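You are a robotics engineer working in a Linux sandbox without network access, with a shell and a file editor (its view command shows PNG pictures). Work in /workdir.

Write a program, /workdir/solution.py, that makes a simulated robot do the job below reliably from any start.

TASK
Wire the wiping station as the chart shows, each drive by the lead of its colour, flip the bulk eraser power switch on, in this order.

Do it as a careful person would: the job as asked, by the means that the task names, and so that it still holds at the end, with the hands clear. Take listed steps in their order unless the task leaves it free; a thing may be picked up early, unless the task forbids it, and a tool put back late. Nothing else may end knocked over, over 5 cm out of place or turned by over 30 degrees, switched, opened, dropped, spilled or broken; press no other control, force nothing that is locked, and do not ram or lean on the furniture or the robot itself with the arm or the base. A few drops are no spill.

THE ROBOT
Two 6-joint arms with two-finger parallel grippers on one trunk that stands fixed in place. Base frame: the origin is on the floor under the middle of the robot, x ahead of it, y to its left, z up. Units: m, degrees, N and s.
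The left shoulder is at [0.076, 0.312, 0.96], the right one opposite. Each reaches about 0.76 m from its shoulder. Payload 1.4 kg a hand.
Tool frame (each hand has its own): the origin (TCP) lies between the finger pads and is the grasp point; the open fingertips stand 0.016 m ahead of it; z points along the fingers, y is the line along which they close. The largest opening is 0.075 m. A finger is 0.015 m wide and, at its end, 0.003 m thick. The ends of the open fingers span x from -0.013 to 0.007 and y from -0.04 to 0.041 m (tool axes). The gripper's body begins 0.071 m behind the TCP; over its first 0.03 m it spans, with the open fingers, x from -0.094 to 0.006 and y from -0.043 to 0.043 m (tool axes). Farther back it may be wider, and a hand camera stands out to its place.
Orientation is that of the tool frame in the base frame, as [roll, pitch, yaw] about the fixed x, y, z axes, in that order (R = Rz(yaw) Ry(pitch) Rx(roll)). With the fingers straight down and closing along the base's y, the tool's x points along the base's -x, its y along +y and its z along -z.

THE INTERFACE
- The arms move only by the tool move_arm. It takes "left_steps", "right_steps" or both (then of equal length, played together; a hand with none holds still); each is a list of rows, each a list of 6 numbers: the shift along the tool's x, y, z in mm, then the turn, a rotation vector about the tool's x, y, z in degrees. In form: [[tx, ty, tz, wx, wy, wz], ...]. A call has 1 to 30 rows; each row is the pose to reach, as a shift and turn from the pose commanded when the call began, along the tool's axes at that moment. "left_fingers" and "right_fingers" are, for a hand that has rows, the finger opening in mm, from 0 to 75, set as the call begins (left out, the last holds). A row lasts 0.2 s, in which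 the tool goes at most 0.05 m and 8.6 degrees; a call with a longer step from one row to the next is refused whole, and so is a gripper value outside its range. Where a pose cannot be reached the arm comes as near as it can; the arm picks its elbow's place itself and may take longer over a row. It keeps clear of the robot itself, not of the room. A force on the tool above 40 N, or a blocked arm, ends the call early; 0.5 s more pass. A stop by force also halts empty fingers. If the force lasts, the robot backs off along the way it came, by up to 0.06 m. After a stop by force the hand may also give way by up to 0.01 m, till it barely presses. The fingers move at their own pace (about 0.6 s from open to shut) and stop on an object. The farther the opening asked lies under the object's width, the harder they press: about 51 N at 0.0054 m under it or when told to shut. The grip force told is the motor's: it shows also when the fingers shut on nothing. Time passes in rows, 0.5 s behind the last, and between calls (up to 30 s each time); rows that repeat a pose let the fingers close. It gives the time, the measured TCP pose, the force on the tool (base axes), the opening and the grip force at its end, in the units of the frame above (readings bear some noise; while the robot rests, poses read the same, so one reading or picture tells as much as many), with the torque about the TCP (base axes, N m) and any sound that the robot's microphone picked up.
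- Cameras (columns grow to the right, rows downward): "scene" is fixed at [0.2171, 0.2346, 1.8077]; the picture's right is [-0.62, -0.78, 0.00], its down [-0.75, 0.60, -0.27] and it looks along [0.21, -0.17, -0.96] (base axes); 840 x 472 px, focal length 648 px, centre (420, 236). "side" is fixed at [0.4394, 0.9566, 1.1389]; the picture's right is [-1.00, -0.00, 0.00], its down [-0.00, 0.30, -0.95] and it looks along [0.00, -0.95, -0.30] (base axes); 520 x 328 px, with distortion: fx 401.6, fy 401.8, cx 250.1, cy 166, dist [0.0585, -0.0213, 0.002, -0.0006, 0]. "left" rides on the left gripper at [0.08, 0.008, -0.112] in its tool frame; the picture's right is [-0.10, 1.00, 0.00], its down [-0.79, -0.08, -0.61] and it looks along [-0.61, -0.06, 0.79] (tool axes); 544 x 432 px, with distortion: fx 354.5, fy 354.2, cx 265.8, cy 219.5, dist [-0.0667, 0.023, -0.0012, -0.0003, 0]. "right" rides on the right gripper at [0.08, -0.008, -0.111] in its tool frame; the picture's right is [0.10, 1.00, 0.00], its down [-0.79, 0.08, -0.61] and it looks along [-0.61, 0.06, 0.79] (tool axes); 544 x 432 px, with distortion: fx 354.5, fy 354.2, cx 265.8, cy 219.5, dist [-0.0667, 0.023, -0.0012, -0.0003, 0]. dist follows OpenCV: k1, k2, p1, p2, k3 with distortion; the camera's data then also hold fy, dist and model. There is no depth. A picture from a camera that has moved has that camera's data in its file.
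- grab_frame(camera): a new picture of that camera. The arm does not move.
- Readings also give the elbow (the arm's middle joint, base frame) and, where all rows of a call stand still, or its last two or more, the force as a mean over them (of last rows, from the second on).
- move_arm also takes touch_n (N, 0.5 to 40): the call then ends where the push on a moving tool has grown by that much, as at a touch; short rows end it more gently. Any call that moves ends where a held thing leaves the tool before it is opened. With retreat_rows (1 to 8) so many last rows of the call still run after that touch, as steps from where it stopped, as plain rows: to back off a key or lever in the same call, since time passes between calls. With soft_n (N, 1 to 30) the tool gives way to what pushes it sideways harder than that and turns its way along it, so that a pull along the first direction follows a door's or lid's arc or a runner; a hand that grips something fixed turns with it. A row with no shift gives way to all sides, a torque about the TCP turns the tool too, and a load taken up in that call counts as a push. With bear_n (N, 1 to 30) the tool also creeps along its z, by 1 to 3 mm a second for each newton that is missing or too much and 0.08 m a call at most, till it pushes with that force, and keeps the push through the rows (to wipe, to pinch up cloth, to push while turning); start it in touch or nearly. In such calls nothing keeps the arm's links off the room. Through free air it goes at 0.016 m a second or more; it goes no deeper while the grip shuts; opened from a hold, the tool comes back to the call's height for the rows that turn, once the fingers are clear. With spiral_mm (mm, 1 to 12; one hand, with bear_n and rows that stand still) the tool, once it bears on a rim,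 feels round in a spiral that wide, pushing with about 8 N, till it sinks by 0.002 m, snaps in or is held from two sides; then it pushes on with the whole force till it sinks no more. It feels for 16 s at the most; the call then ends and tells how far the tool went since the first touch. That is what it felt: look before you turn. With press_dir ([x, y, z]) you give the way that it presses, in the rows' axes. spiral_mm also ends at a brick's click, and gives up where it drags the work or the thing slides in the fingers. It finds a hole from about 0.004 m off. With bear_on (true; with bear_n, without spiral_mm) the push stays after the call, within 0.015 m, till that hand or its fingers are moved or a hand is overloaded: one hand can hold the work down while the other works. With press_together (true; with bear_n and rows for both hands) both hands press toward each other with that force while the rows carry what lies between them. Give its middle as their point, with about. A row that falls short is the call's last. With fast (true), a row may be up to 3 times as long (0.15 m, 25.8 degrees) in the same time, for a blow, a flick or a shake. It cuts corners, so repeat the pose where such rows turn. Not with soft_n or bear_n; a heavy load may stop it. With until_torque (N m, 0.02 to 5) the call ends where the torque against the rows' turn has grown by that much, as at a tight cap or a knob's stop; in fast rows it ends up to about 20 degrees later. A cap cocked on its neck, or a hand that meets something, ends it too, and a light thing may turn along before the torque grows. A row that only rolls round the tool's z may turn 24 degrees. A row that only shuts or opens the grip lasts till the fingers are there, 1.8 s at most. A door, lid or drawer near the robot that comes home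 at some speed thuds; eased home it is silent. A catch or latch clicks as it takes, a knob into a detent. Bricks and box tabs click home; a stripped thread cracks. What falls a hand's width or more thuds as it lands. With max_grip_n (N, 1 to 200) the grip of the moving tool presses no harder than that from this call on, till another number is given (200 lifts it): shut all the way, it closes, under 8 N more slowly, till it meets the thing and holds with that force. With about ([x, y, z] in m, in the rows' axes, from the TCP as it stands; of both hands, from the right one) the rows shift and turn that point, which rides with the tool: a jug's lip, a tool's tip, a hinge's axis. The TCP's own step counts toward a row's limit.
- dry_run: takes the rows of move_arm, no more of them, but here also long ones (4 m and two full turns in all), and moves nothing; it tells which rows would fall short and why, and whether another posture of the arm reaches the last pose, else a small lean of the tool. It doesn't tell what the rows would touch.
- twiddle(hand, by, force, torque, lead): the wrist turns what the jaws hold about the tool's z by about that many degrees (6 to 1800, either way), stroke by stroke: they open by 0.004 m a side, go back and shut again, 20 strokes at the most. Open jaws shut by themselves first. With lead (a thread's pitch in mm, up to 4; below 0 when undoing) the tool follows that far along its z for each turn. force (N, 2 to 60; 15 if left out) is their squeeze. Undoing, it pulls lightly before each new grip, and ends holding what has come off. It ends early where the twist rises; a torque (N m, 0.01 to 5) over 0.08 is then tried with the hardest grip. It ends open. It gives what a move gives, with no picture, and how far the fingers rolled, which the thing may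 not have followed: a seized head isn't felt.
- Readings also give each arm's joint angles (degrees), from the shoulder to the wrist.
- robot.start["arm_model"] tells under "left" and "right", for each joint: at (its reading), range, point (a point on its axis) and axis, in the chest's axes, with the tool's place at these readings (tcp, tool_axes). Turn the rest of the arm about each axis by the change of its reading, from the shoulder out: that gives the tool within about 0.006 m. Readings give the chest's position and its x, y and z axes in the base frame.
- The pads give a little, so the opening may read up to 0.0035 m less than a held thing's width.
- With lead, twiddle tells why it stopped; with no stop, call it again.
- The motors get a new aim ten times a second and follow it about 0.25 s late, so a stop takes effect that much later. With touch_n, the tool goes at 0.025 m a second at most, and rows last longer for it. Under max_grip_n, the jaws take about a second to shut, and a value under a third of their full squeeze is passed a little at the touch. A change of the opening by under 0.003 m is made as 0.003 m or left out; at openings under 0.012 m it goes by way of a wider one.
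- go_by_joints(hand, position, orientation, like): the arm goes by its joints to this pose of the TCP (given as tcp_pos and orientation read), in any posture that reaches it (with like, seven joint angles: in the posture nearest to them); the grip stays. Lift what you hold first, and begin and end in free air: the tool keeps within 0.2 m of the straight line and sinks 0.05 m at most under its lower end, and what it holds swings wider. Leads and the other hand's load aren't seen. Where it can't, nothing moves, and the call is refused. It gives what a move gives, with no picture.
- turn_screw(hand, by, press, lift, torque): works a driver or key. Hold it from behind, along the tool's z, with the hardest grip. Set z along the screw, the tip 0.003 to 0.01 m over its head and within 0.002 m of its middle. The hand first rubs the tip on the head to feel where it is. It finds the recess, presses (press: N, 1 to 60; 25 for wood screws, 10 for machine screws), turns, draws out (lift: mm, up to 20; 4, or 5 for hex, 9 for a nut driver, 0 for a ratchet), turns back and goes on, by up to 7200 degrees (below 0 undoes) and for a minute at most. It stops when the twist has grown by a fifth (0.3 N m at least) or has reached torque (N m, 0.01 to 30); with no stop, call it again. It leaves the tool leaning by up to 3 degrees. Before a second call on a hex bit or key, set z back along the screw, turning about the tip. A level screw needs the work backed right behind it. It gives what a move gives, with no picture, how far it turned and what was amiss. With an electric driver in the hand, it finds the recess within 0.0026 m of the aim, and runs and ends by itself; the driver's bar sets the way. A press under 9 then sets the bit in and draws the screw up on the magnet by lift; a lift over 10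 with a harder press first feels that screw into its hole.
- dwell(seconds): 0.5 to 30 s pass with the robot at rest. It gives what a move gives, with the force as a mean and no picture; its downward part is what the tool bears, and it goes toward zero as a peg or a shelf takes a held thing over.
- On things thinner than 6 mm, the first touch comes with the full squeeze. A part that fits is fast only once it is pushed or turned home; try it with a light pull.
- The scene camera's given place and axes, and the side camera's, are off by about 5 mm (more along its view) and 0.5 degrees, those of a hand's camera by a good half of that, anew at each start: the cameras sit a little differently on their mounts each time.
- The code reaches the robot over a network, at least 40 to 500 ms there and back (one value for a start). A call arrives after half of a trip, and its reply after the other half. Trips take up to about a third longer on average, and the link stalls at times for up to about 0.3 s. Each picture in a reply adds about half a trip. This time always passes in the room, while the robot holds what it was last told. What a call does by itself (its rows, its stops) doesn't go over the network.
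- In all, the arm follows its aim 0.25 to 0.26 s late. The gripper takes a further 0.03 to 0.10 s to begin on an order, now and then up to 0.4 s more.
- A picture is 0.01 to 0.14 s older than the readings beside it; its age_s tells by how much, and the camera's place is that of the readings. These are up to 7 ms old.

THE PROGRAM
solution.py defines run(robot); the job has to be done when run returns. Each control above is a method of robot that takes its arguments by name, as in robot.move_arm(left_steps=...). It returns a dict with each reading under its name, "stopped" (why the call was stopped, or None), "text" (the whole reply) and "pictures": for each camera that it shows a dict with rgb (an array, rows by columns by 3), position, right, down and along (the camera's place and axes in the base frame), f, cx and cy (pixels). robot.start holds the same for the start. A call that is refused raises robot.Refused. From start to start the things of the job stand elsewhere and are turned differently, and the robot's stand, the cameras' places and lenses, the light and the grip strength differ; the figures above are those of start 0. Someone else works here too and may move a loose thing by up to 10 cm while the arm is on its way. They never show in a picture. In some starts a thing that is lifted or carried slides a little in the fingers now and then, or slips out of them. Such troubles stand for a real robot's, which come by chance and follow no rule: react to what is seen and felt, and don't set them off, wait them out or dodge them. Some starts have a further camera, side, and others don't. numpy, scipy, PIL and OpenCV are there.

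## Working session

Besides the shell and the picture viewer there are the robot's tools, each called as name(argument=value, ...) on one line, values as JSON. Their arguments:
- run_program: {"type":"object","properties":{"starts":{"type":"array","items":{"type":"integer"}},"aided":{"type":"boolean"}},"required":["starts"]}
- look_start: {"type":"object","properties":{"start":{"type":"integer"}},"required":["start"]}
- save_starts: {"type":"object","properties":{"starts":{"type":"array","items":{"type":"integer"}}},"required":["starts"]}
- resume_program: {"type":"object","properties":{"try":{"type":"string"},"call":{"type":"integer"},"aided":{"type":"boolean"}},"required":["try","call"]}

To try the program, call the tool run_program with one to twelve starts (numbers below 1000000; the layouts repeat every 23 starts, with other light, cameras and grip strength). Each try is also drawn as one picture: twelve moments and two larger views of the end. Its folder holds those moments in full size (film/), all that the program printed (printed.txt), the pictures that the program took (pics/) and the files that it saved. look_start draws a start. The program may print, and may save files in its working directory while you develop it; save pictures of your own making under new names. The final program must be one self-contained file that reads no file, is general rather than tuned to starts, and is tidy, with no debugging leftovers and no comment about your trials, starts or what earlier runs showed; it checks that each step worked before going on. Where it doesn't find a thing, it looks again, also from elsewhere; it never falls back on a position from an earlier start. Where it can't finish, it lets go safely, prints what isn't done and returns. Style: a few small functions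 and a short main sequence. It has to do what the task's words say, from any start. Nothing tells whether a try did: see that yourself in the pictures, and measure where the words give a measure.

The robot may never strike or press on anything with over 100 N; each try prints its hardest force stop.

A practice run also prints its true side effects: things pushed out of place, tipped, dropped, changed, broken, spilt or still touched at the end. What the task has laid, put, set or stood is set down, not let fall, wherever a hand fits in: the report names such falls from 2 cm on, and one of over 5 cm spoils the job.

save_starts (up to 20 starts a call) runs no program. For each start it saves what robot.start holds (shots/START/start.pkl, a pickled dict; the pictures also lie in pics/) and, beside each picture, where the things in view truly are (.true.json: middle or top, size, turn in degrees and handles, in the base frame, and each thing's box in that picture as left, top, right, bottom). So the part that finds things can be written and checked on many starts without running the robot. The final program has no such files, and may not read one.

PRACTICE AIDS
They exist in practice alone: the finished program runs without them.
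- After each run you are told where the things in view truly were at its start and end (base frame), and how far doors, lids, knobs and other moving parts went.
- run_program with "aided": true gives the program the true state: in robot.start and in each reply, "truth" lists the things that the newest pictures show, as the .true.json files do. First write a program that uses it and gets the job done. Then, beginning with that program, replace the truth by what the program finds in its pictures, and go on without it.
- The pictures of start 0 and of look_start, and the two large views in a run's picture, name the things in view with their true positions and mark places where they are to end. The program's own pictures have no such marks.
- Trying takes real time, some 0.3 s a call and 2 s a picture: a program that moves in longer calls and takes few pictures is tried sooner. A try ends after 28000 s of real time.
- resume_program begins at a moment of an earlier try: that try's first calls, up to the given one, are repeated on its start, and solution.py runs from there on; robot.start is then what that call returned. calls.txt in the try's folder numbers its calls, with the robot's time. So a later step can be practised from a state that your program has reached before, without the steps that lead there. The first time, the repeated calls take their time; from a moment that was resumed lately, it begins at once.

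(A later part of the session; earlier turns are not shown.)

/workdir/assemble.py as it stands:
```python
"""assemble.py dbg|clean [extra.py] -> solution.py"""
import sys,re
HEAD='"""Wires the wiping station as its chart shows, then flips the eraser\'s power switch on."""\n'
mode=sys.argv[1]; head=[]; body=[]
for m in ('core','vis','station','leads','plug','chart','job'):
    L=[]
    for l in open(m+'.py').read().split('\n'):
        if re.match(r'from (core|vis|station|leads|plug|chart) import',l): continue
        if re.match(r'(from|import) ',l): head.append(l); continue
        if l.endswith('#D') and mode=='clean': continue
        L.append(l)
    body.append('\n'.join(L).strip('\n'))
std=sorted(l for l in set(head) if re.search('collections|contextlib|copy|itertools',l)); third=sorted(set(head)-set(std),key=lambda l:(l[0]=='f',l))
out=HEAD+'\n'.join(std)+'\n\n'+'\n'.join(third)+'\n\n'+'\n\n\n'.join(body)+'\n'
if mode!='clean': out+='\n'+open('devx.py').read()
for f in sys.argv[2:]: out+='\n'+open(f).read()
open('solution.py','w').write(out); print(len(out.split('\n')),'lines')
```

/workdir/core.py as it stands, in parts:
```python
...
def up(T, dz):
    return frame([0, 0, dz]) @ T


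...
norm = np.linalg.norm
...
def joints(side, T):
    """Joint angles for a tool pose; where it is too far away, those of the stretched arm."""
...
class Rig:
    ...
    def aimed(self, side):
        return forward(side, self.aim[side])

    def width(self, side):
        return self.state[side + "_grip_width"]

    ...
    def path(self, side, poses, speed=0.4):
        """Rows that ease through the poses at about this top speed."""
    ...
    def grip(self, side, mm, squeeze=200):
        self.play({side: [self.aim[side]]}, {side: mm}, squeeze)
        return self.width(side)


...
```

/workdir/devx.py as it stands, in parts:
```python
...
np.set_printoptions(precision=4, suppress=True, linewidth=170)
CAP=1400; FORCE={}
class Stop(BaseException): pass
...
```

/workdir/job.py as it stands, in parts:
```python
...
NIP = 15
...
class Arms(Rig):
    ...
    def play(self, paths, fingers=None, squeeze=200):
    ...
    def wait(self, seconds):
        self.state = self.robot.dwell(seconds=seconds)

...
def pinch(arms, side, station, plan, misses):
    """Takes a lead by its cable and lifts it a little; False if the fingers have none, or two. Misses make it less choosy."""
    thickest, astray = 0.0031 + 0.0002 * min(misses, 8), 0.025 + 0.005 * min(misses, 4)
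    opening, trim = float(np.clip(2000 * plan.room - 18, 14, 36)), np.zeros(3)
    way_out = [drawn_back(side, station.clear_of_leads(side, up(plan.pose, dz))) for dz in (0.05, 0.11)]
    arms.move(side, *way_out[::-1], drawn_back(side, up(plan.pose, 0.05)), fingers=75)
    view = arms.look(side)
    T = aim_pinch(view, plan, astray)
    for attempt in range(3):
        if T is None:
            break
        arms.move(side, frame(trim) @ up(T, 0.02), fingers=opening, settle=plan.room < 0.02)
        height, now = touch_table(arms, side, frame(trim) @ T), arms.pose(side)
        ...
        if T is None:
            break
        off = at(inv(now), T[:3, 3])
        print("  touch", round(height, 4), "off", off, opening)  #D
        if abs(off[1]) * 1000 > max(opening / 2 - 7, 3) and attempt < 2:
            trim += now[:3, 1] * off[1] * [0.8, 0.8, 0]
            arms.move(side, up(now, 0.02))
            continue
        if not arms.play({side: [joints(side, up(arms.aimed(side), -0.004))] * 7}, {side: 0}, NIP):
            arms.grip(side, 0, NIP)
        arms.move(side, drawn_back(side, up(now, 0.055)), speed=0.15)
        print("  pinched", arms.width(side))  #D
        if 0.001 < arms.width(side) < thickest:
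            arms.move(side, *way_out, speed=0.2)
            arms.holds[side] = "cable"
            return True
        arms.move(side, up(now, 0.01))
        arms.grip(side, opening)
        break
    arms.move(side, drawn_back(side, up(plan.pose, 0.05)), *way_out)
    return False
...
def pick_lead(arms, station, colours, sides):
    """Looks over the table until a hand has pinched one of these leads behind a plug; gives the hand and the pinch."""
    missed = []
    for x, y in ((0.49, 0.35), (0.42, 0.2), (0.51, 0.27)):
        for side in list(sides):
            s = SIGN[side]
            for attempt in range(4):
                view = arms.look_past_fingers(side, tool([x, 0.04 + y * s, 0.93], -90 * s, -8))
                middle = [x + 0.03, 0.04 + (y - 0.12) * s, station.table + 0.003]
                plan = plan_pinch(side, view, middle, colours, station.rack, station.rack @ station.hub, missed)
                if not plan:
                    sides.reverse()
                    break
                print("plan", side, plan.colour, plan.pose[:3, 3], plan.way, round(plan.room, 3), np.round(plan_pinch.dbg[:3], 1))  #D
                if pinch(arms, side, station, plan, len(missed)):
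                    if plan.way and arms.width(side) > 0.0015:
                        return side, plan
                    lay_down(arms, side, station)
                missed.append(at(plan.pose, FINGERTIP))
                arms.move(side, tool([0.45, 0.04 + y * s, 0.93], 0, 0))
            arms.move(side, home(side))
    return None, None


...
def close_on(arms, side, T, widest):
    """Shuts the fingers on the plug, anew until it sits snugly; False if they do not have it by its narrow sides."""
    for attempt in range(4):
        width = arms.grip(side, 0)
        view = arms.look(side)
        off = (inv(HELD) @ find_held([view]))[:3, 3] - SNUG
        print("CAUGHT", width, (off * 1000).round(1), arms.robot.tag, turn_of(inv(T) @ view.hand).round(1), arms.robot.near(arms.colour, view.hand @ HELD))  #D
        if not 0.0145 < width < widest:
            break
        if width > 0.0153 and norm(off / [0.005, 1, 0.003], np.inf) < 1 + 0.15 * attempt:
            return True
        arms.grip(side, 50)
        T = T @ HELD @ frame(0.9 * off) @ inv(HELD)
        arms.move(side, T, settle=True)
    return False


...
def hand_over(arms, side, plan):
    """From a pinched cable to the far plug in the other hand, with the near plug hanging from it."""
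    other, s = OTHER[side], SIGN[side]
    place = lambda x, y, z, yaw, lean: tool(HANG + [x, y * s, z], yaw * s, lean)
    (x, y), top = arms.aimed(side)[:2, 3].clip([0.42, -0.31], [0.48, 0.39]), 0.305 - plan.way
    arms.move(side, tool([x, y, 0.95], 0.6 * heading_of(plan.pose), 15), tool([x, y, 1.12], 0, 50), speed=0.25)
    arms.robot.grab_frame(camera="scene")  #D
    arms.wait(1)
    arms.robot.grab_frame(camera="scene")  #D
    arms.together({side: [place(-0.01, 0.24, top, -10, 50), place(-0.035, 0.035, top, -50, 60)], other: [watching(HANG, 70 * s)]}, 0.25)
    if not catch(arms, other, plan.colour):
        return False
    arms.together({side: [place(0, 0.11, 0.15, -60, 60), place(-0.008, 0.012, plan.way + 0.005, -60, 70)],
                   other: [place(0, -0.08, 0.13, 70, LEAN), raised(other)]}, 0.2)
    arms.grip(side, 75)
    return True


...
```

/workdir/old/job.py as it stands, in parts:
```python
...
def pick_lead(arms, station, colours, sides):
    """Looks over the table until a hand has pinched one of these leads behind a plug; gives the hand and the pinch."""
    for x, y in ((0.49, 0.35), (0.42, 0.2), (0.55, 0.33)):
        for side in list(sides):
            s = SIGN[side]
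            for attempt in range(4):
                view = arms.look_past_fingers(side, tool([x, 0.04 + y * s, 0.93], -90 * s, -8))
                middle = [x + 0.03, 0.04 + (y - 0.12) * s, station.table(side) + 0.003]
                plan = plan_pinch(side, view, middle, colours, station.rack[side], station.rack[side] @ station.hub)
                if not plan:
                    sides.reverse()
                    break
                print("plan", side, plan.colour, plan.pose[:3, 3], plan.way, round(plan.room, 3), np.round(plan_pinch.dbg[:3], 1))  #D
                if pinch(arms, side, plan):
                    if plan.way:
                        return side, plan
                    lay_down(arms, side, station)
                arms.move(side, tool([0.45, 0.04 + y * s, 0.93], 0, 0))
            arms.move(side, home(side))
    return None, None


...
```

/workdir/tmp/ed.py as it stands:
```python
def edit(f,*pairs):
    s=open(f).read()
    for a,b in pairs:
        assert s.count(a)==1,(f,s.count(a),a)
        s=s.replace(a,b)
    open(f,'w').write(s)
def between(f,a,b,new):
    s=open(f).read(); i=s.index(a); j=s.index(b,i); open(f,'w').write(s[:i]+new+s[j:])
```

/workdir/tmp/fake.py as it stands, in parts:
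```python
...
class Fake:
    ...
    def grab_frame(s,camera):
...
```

View /workdir/tmp/a.png

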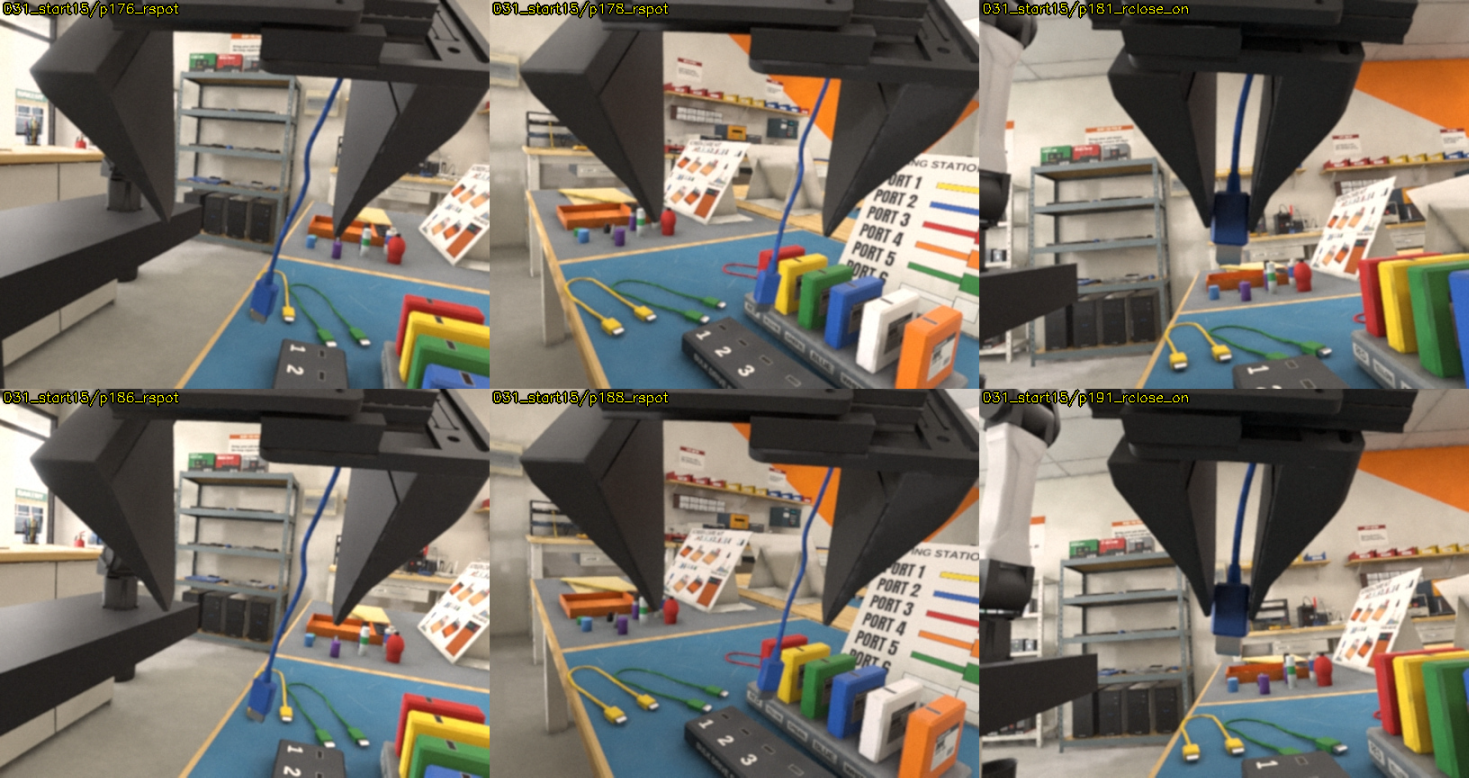

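```bash
cd /workdir && awk '/#170 /{f=1} f' runs/031_start15/log.txt | cut -c1-200 | head -60; cat tmp/cst.py
```

```text
  #170 move t=252.6 (1121s) l:[0.3824, 0.0315, 0.8575] w=0.0163 F=[-0.2, 0.1, -0.1] hooked  
CAUGHT 0.0163 [-1.   0.   0.9] 171_lclose_on [-0.2  0.3 -0.1] 
  #172 move t=256.1 (1157s) l:[0.413, 0.0775, 1.1665] w=0.0163 F=[-3.9, 1.6, -4.5] r:[0.3933, 0.0175, 0.9776] w=0.0026 F=[0.7, -1.2, 2.7] hooked  
  #173 move t=257.4 (1167s) r:[0.3934, 0.0166, 0.9751] w=0.0749 F=[1.0, -0.7, 2.9] hooked  
  #174 move t=259.2 (1183s) r:[0.4275, -0.0673, 0.9717] w=0.0749 F=[-4.9, 0.4, -0.6] hooked  
  #175 dwel t=262.8 (1201s) spot  
  hang [0.404  0.0306 0.8769] 71 9 [0.91 0.93] 176_rspot 
  #177 move t=268.9 (1234s) r:[0.3256, -0.0428, 0.9711] w=0.0749 F=[4.2, 1.2, 1.7] hooked  
  hang [0.4173 0.0305 0.8759] 60 9 [0.82 1.01] 178_rspot 
  cross [0.4063 0.0193 0.8832] 85 [10. -2. -0.] 0.4
  #179 move t=278.2 (1285s) r:[0.4112, 0.0124, 0.8881] w=0.0499 F=[1.2, 0.8, 0.6] hooked  
  #180 move t=279.4 (1292s) r:[0.4116, 0.012, 0.8881] w=0.0168 F=[2.5, -0.1, 0.3] hooked  
CAUGHT 0.0168 [11.   0.  -2.7] 181_rclose_on [0.1 0.  0.4] 
  #182 move t=280.8 (1302s) r:[0.4116, 0.012, 0.8881] w=0.06 F=[0.0, -0.6, -1.1] hooked  
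  #183 move t=281.9 (1306s) r:[0.4183, -0.0406, 0.8969] w=0.06 F=[4.6, 1.2, -0.1] hooked  
  #184 move t=283.1 (1312s) r:[0.4312, -0.0603, 0.9789] w=0.0749 F=[-4.3, -1.0, -2.2] hooked  
  #185 dwel t=286.7 (1326s) spot  
  hang [0.4057 0.0316 0.8773] 71 9 [0.92 0.94] 186_rspot 
  #187 move t=293.4 (1360s) r:[0.3256, -0.0423, 0.9714] w=0.0749 F=[4.4, 1.9, 1.1] hooked  
  hang [0.418  0.0291 0.8782] 77 9 [0.81 0.99] 188_rspot 
  cross [0.4085 0.0196 0.8844] 89 [10. -4. -0.] 0.9
  #189 move t=304.4 (1411s) r:[0.414, 0.0128, 0.8889] w=0.0499 F=[0.3, 0.3, 0.5] hooked  
  #190 move t=305.9 (1420s) r:[0.414, 0.0129, 0.8889] w=0.0168 F=[-0.5, -0.7, -0.1] hooked  
CAUGHT 0.0168 [12.   0.  -3.6] 191_rclose_on [-0.1  0.3  0.4] 
  #192 move t=307.4 (1431s) r:[0.4141, 0.0128, 0.8889] w=0.0605 F=[-0.7, -0.3, 0.7] hooked  
  #193 move t=308.4 (1435s) r:[0.4235, -0.0414, 0.8961] w=0.0605 F=[4.5, 1.0, -1.2] hooked  
  #194 move t=309.7 (1440s) r:[0.4278, -0.0609, 0.9801] w=0.0749 F=[-4.4, -0.9, -2.0] hooked  
  #195 dwel t=313.2 (1455s) spot  
  hang [0.4056 0.0331 0.8775] 72 9 [0.9  0.91] 196_rspot 
  #197 move t=319.4 (1485s) r:[0.3273, -0.043, 0.9707] w=0.0749 F=[3.1, 2.7, 1.6] hooked  
  hang [0.4182 0.032  0.8768] 61 9 [0.8  0.95] 198_rspot 
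  cross [0.4082 0.0217 0.8838] 86 [10. -3. -0.] 0.1
  #199 move t=329.1 (1531s) r:[0.4152, 0.0146, 0.8881] w=0.0499 F=[1.4, 0.2, 0.8] hooked  
  #200 move t=330.1 (1538s) r:[0.4153, 0.0145, 0.8881] w=0.0168 F=[1.9, 0.3, 0.4] hooked  
CAUGHT 0.0168 [10.   0.  -2.1] 201_rclose_on [0.  0.1 0.5] 
  #202 move t=332.0 (1549s) r:[0.4152, 0.0145, 0.8881] w=0.0605 F=[1.4, 0.5, -1.6] hooked  
  #203 move t=333.0 (1553s) r:[0.4188, -0.0392, 0.895] w=0.0605 F=[4.3, 1.0, 0.2] hooked  
  #204 move t=334.2 (1559s) r:[0.4289, -0.0592, 0.9787] w=0.0749 F=[-5.4, -1.0, -2.2] hooked  
  #205 dwel t=337.8 (1574s) spot  
  hang [0.4079 0.0331 0.8773] 72 9 [0.87 0.93] 206_rspot 
  #207 move t=345.1 (1611s) r:[0.3261, -0.0423, 0.9716] w=0.0749 F=[4.4, 2.2, 2.4] hooked  
CAPPED
import sys,re,glob,numpy as np
rows=[]
for d in sorted(glob.glob('runs/02[689]_start*')+glob.glob('runs/03*_start*')):
    try: L=open(d+'/log.txt').read().split('\n')
    except: continue
    n=0; cr=None; cur=None
    for l in L:
        m=re.match(r'  #(\d+) ',l)
        if m: n=int(m[1]); continue
        if l.startswith('plan'):
            m=re.match(r'plan (\w+) (\w+) \[(.*?)\] (\S+)',l); side,col,way=m[1],m[2],m[4][:5]
        if l.startswith('  cross'):
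            m=re.match(r'  cross \[(.*?)\] (\S+) \[(.*?)\]',l); cr=np.array(m[3].split(),float); f=int(m[2]); cur=None
        if l.startswith('CAUGHT'):
            w=float(l.split()[1])*1000; s=re.search(r'_([lr])close',l)[1]; off=np.array(re.search(r'\[(.*?)\]',l)[1].split(),float)
            if cur is None: cur=dict(d=d[5:],n=n,col=col,way=way,second=s==side[0],t=cr,f=f,w=[],off=[]); rows.append(cur)
            cur['w'].append(round(w,1)); cur['off'].append(off)
ok=lambda r:15.3<r['w'][-1]<16.7
print(len(rows),'fail',sum(not ok(r) for r in rows))
for sec in (0,1):
    R=[r for r in rows if r['second']==sec]; T=np.array([r['t'] for r in R]); O=np.array([r['off'][0] for r in R if 15<r['w'][0]<17])
    print(sec,len(R),'roll',np.percentile(abs(T[:,0]),[50,90,99]),'pitch',np.percentile(T[:,1],[1,10,50,90,99]),'first off',O.mean(0).round(1),O.std(0).round(1),'recatch',np.mean([len(r['w'])>1 for r in R]))
for r in rows:
    if not ok(r) or abs(r['t'][0])>18 or abs(r['t'][1])>12 or len(r['w'])>3: print(r['d'],r['n'],r['col'][:3],r['way'],'2nd' if r['second'] else '1st',r['f'],r['t'][:2],r['w'],[tuple(o[::2]) for o in np.array(r['off']).tolist()],'' if ok(r) else 'FAIL')
print()
seen=set()
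for r in sorted(rows,key=lambda r:r['way']):
    k=(r['d'],r['col'],r['way'])
    if r['second'] and k not in seen and (float(r['way'])<.074 or float(r['way'])>.09): seen.add(k); print(r['way'],r['d'],r['col'][:3],r['t'][:2],end=' | ')
```

```bash
cd /workdir && grep -A9 "^plan" runs/031_start56/log.txt | grep -v "^VAR\|^--" | cut -c1-170 | head -50; grep -A8 "^plan" runs/030_start56/log.txt | grep -v "^VAR\|^--" | cut -c1-170 | head -20; grep CALIB runs/031_start56/log.txt
python3 - <<'E'
import re,glob,numpy as np
X=[]
for f in glob.glob('/workdir/runs/02[689]*/log.txt')+glob.glob('/workdir/runs/03*/log.txt'):
    for l in open(f):
        if l.startswith('CAUGHT'):
            w=float(l.split()[1])*1000; off=np.array(re.search(r'\[(.*?)\]',l)[1].split(),float)
            if 14.5<w<19: X.append((off[0],w))
X=np.array(X)
for a in range(-12,16,2):
    m=(X[:,0]>=a)&(X[:,0]<a+2)
    if m.any(): print(a,m.sum(),np.percentile(X[m,1],[0,10,50,90,100]))
E
```

```text
plan right blue [ 0.5934 -0.2568  0.7565] 0.08400000000000005 0.005 [ 12.1 -69.5  30. ]
  #30 move t=36.8 (138s) r:[0.581, -0.2537, 0.8081] w=0.0749 F=[-9.4, -1.7, -1.4] hooked  
  #32 move t=39.9 (151s) r:[0.5866, -0.2549, 0.7761] w=0.0141 F=[6.2, 2.2, 0.8] hooked  
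  #33 move t=42.1 (164s) r:[0.584, -0.2539, 0.7589] w=0.0141 F=[-1.2, -1.2, 8.7] hooked  
  touch 0.7417 off [-0.0001  0.0017  0.0035] 14.0
  #34 move t=44.2 (187s) r:[0.5808, -0.2547, 0.7585] w=0.0026 F=[-1.1, -0.9, 10.8] hooked  
POST 0.0026 27.6
  #35 move t=45.8 (204s) r:[0.5772, -0.2557, 0.8003] w=0.0026 F=[3.8, 1.1, -1.7] hooked  
  #36 dwel t=47.3 (217s) pinch  
  pinched 0.0026 28.4 037_rpinch
plan right blue [ 0.5807 -0.2296  0.7565] 0.05600000000000003 0.009 [  9.6 -73.8  30. ]
  #46 move t=61.4 (277s) r:[0.5726, -0.2213, 0.814] w=0.0749 F=[-8.6, -0.9, -0.1] hooked  
  #48 move t=64.5 (290s) r:[0.5754, -0.2285, 0.7728] w=0.0141 F=[2.0, 1.0, -0.3] hooked  
  #49 move t=66.8 (298s) r:[0.5739, -0.2274, 0.7567] w=0.0141 F=[0.4, 1.0, 7.8] hooked  
  touch 0.7392 off [-0.0001  0.0028  0.0035] 14.0
  #50 move t=68.9 (307s) r:[0.5743, -0.2273, 0.7564] w=0.0118 F=[1.0, 0.4, 9.2] hooked  
POST 0.0118 4.1
  #51 move t=70.6 (320s) r:[0.5652, -0.2298, 0.8007] w=0.0016 F=[7.6, 2.1, -1.4] hooked  
  #52 dwel t=72.1 (331s) pinch  
  pinched 0.0032 6.8 053_rpinch
plan right blue [ 0.5779 -0.2536  0.7565] 0.07800000000000004 0.004 [ 11.4 -75.7  30. ]
  #62 move t=86.0 (386s) r:[0.573, -0.2485, 0.8084] w=0.0749 F=[-8.9, -0.2, -0.3] hooked  
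  #64 move t=89.2 (397s) r:[0.5714, -0.2522, 0.7776] w=0.0141 F=[-1.2, 0.1, -0.8] hooked  
  #65 move t=91.3 (407s) r:[0.5683, -0.2509, 0.7563] w=0.0138 F=[1.2, -0.1, 9.1] hooked  
  touch 0.7388 off [-0.0004  0.0037  0.0037] 14.0
  #66 move t=92.2 (412s) r:[0.5639, -0.2534, 0.7594] w=0.0141 F=[-1.8, -0.3, -2.2] hooked  
  #67 move t=95.2 (426s) r:[0.5739, -0.2521, 0.7707] w=0.0141 F=[4.0, 0.8, 0.2] hooked  
  #68 move t=97.3 (442s) r:[0.5781, -0.2501, 0.7564] w=0.0138 F=[-0.3, 0.4, 8.5] hooked  
  touch 0.7391 off [ 0.0011 -0.0063  0.0028] 14.0
  #69 move t=98.4 (451s) r:[0.5741, -0.2507, 0.7599] w=0.0141 F=[-0.4, 0.6, -2.6] hooked  
plan right white [ 0.388  -0.227   0.7566] 0.07800000000000004 0.04 [   2.1 -104.     0. ]
  #84 move t=123.2 (557s) r:[0.3812, -0.2287, 0.8106] w=0.0749 F=[0.3, 1.0, 1.6] hooked  
  #86 move t=124.1 (562s) r:[0.3752, -0.2286, 0.7788] w=0.0358 F=[0.6, 1.0, 1.7] hooked  
  #87 move t=126.3 (568s) r:[0.3725, -0.2289, 0.7533] w=0.0358 F=[0.3, -1.2, 9.7] hooked  
  touch 0.7382 off [ 0.0045  0.0055 -0.0001] 36.0
  #88 move t=128.4 (577s) r:[0.375, -0.2291, 0.7529] w=0.0035 F=[-3.6, -1.9, 12.2] hooked  
POST 0.0035 12.4
  #89 move t=129.8 (587s) r:[0.3716, -0.2295, 0.8014] w=0.0026 F=[-0.1, -0.7, -2.6] hooked  
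  #90 dwel t=131.3 (600s) pinch  
  pinched 0.0026 30.8 091_rpinch
plan right blue [ 0.5596 -0.2495  0.7565] 0.06800000000000003 0.004 [ 11.3 -85.4  30. ]
  #100 move t=146.0 (655s) r:[0.556, -0.2438, 0.8123] w=0.0749 F=[-9.0, -1.6, 0.1] hooked  
  #102 move t=149.1 (667s) r:[0.5504, -0.2484, 0.7726] w=0.0144 F=[-2.2, -0.5, -1.2] hooked  
  #103 move t=151.3 (676s) r:[0.5515, -0.246, 0.7569] w=0.0144 F=[2.2, 1.9, 8.3] hooked  
  touch 0.7392 off [-0.0005  0.0018  0.0038] 14.0
  #104 move t=153.4 (691s) r:[0.5501, -0.2468, 0.7566] w=0.0083 F=[1.5, 1.6, 9.4] hooked  
POST 0.0083 3.6
  #105 move t=154.9 (706s) r:[0.5482, -0.2467, 0.7954] w=0.0035 F=[2.5, 0.6, -1.2] hooked  
  #106 dwel t=156.5 (720s) pinch  
  pinched 0.0035 19.2 107_rpinch
plan right blue [ 0.5934 -0.2588  0.7571] 0.08600000000000005 0.005 [ 12.2 -69.4  30. ]
  #30 move t=37.5 (108s) r:[0.5817, -0.2532, 0.8089] w=0.0749 F=[-7.3, -2.0, -0.3] hooked  
  #32 move t=40.6 (116s) r:[0.5833, -0.2579, 0.774] w=0.0141 F=[4.5, 1.4, 0.0] hooked  
  #33 move t=42.8 (126s) r:[0.5821, -0.2559, 0.759] w=0.0141 F=[-6.4, -0.9, 8.1] hooked  
  touch 0.7418 off [-0.0006  0.0026  0.0038] 14.0
  #34 move t=44.0 (135s) r:[0.5863, -0.2545, 0.7589] w=0.0 F=[-4.7, -1.6, 10.2] hooked  
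POST 0.0 39.6
  #35 move t=45.6 (143s) r:[0.5746, -0.2567, 0.8001] w=0.0 F=[0.1, -0.3, -2.1] hooked  
  #36 dwel t=47.1 (146s) pinch  
plan right blue [ 0.5972 -0.2519  0.7571] 0.08000000000000004 0.008 [ 10.6 -66.   30. ]
  #46 move t=61.0 (182s) r:[0.5883, -0.2457, 0.8102] w=0.0746 F=[-7.2, -1.1, -1.3] hooked  
  #48 move t=64.2 (193s) r:[0.5844, -0.2521, 0.7669] w=0.0144 F=[6.9, 1.5, -1.6] hooked  
  #49 move t=66.4 (205s) r:[0.5879, -0.2501, 0.759] w=0.0144 F=[-0.7, -0.1, 7.2] hooked  
  touch 0.7419 off [0.0003 0.0015 0.0033] 14.0
  #50 move t=67.7 (215s) r:[0.5837, -0.252, 0.7591] w=0.0 F=[-1.7, -1.5, 10.3] hooked  
POST 0.0 37.5
  #51 move t=69.3 (225s) r:[0.5795, -0.2534, 0.7993] w=0.0 F=[-0.3, -0.2, -2.4] hooked  
  #52 dwel t=70.9 (229s) pinch  
plan right blue [ 0.5945 -0.3264  0.7576] None 0.04 [ 11.3 -73.7  20. ]
  #62 move t=84.7 (266s) r:[0.567, -0.321, 0.8064] w=0.0746 F=[-8.7, -0.4, -1.6] hooked  
CALIBRATED {'left': array([ 1.0003, -0.1638, -0.1155, -1.2961, -1.9299, -0.8003]), 'right': array([-0.6439, -0.2114,  0.327 , -1.1433,  1.1882, -2.3873])} [0.5812 0.0696 0.8446] [0.     0.     2.4631] 1.2865917183510895 6 ['yellow', 'blue', 'red', 'orange', 'green', 'white']
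-12 1 [16. 16. 16. 16. 16.]
-10 7 [16.   16.   16.2  16.34 16.4 ]
-8 15 [16.   16.   16.1  16.46 16.7 ]
-6 22 [16.   16.   16.1  16.29 16.6 ]
-4 53 [16.  16.  16.1 16.3 16.5]
-2 102 [15.8 16.  16.2 16.4 16.6]
0 116 [15.8 16.  16.2 16.4 16.8]
2 71 [15.9 16.  16.2 16.4 16.7]
4 51 [15.8 16.  16.2 16.4 16.5]
6 31 [15.6 16.  16.1 16.3 18.3]
8 14 [15.4  15.66 16.   16.34 16.4 ]
10 9 [15.4  15.64 16.   16.8  16.8 ]
12 3 [16.   16.04 16.2  16.68 16.8 ]
14 1 [16.4 16.4 16.4 16.4 16.4]
```

```bash
cd /workdir && python3 - <<'E'
import sys; sys.path.insert(0,'tmp')
from ed import edit
edit('job.py',
('''    """Takes a lead by its cable and lifts it a little; False if the fingers have none, or two. Misses make it less choosy."""
    thickest, astray = 0.0031 + 0.0002 * min(misses, 8), 0.025 + 0.005 * min(misses, 4)
    opening, trim = float(np.clip(2000 * plan.room - 18, 14, 36)), np.zeros(3)
''','''    """Takes a lead lightly by its cable and lifts it a little; False if the fingers have none, or two."""
    opening, trim = float(np.clip(2000 * plan.room - 18, 14, 36)), np.zeros(3)
    astray = 0.025 + 0.005 * min(misses, 4)
'''),
('''        if not arms.play({side: [joints(side, up(arms.aimed(side), -0.004))] * 7}, {side: 0}, NIP):
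            arms.grip(side, 0, NIP)
''','''        arms.play({side: [joints(side, up(arms.aimed(side), -0.004))] * 2}, {side: 12})
        if arms.grip(side, 0, NIP) > 0.004:
            arms.grip(side, 0, NIP)
        print("  post", arms.width(side), arms.state[side + "_grip_force"])  #D
'''),
('''print("  pinched", arms.width(side))  #D
        if 0.001 < arms.width(side) < thickest:''','''print("  pinched", arms.width(side), arms.state[side + "_grip_force"])  #D
        if 0.0012 < arms.width(side) < 0.0045:'''),
('''                    if plan.way and arms.width(side) > 0.0015:
''','''                    if plan.way:
'''),
('''        if not 0.0145 < width < widest:
            break
        if width > 0.0153 and norm(off / [0.005, 1, 0.003], np.inf) < 1 + 0.15 * attempt:
            return True
''','''        snug = norm(off / [0.005, 1, 0.003], np.inf) < 1 + 0.15 * attempt
        if not 0.0145 < width < widest + 0.0006 * (not snug):
            break
        if snug and width > 0.0153:
            return True
'''),
('''    arms.robot.grab_frame(camera="scene")  #D
    arms.wait(1)
    arms.robot.grab_frame(camera="scene")  #D
''','''    arms.wait(1)
    arms.robot.grab_frame(camera="scene")  #D
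'''))
edit('devx.py',('CAP=1400','CAP=1600'))
E
python3 assemble.py dbg; timeout 550 python3 tmp/fake.py 4 0.005 1 2>&1 | grep -v "^  \|CAUGHT\|SEAT\|LOW" | tail -30
```

```text
1389 lines
CHECK cal 25 27.2
plan left yellow [0.36  0.363 0.754] 0.07800000000000004 0.04 [ 1.8 86.6  0. ]
CHECK both 59 78.3
CHECK done 84 118.8
plan left green [0.451 0.374 0.754] 0.08000000000000004 0.032 [ 2.3 88.5  0. ]
CHECK both 145 210.0
CHECK done 170 251.1
plan left red [0.565 0.354 0.754] 0.07600000000000004 0.04 [ 2.9 82.3  0. ]
SLIPPED right plug 0
HANG AGAIN right {}
LAY DOWN right
CHECK done 219 325.9
plan left red [0.565 0.354 0.754] 0.07600000000000004 0.04 [ 2.9 82.3  0. ]
CHECK both 284 424.9
CHECK done 309 464.6
plan right white [ 0.37  -0.263  0.754] 0.08200000000000005 0.04 [   1.9 -101.7    0. ]
CHECK both 357 538.0
CHECK done 382 578.9
plan right orange [ 0.484 -0.261  0.754] 0.08000000000000004 0.04 [  2.4 -83.    0. ]
CHECK both 419 634.3
CHECK done 444 674.0
plan right blue [ 0.561 -0.26   0.754] 0.08000000000000004 0.022 [  2.8 -83.1   0. ]
CHECK both 499 761.0
CHECK done 526 806.0
SWITCH 8  0 -0.0022335271297711785
SWITCH 14  0 -0.0022335271297711785
SWITCH 20  0 -0.0022335271297711785
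SWITCH 8  0 -0.0022335271297711785
Not done: all leads are wired, but the switch is still off.
t 891.8999999999951 calls 402 pics 193
```

```bash
cd /workdir && cp job.py old/job_032.py; df -h /workdir | tail -1
```

```text
/dev/vda        252G  8.2G   74G  10% /
```

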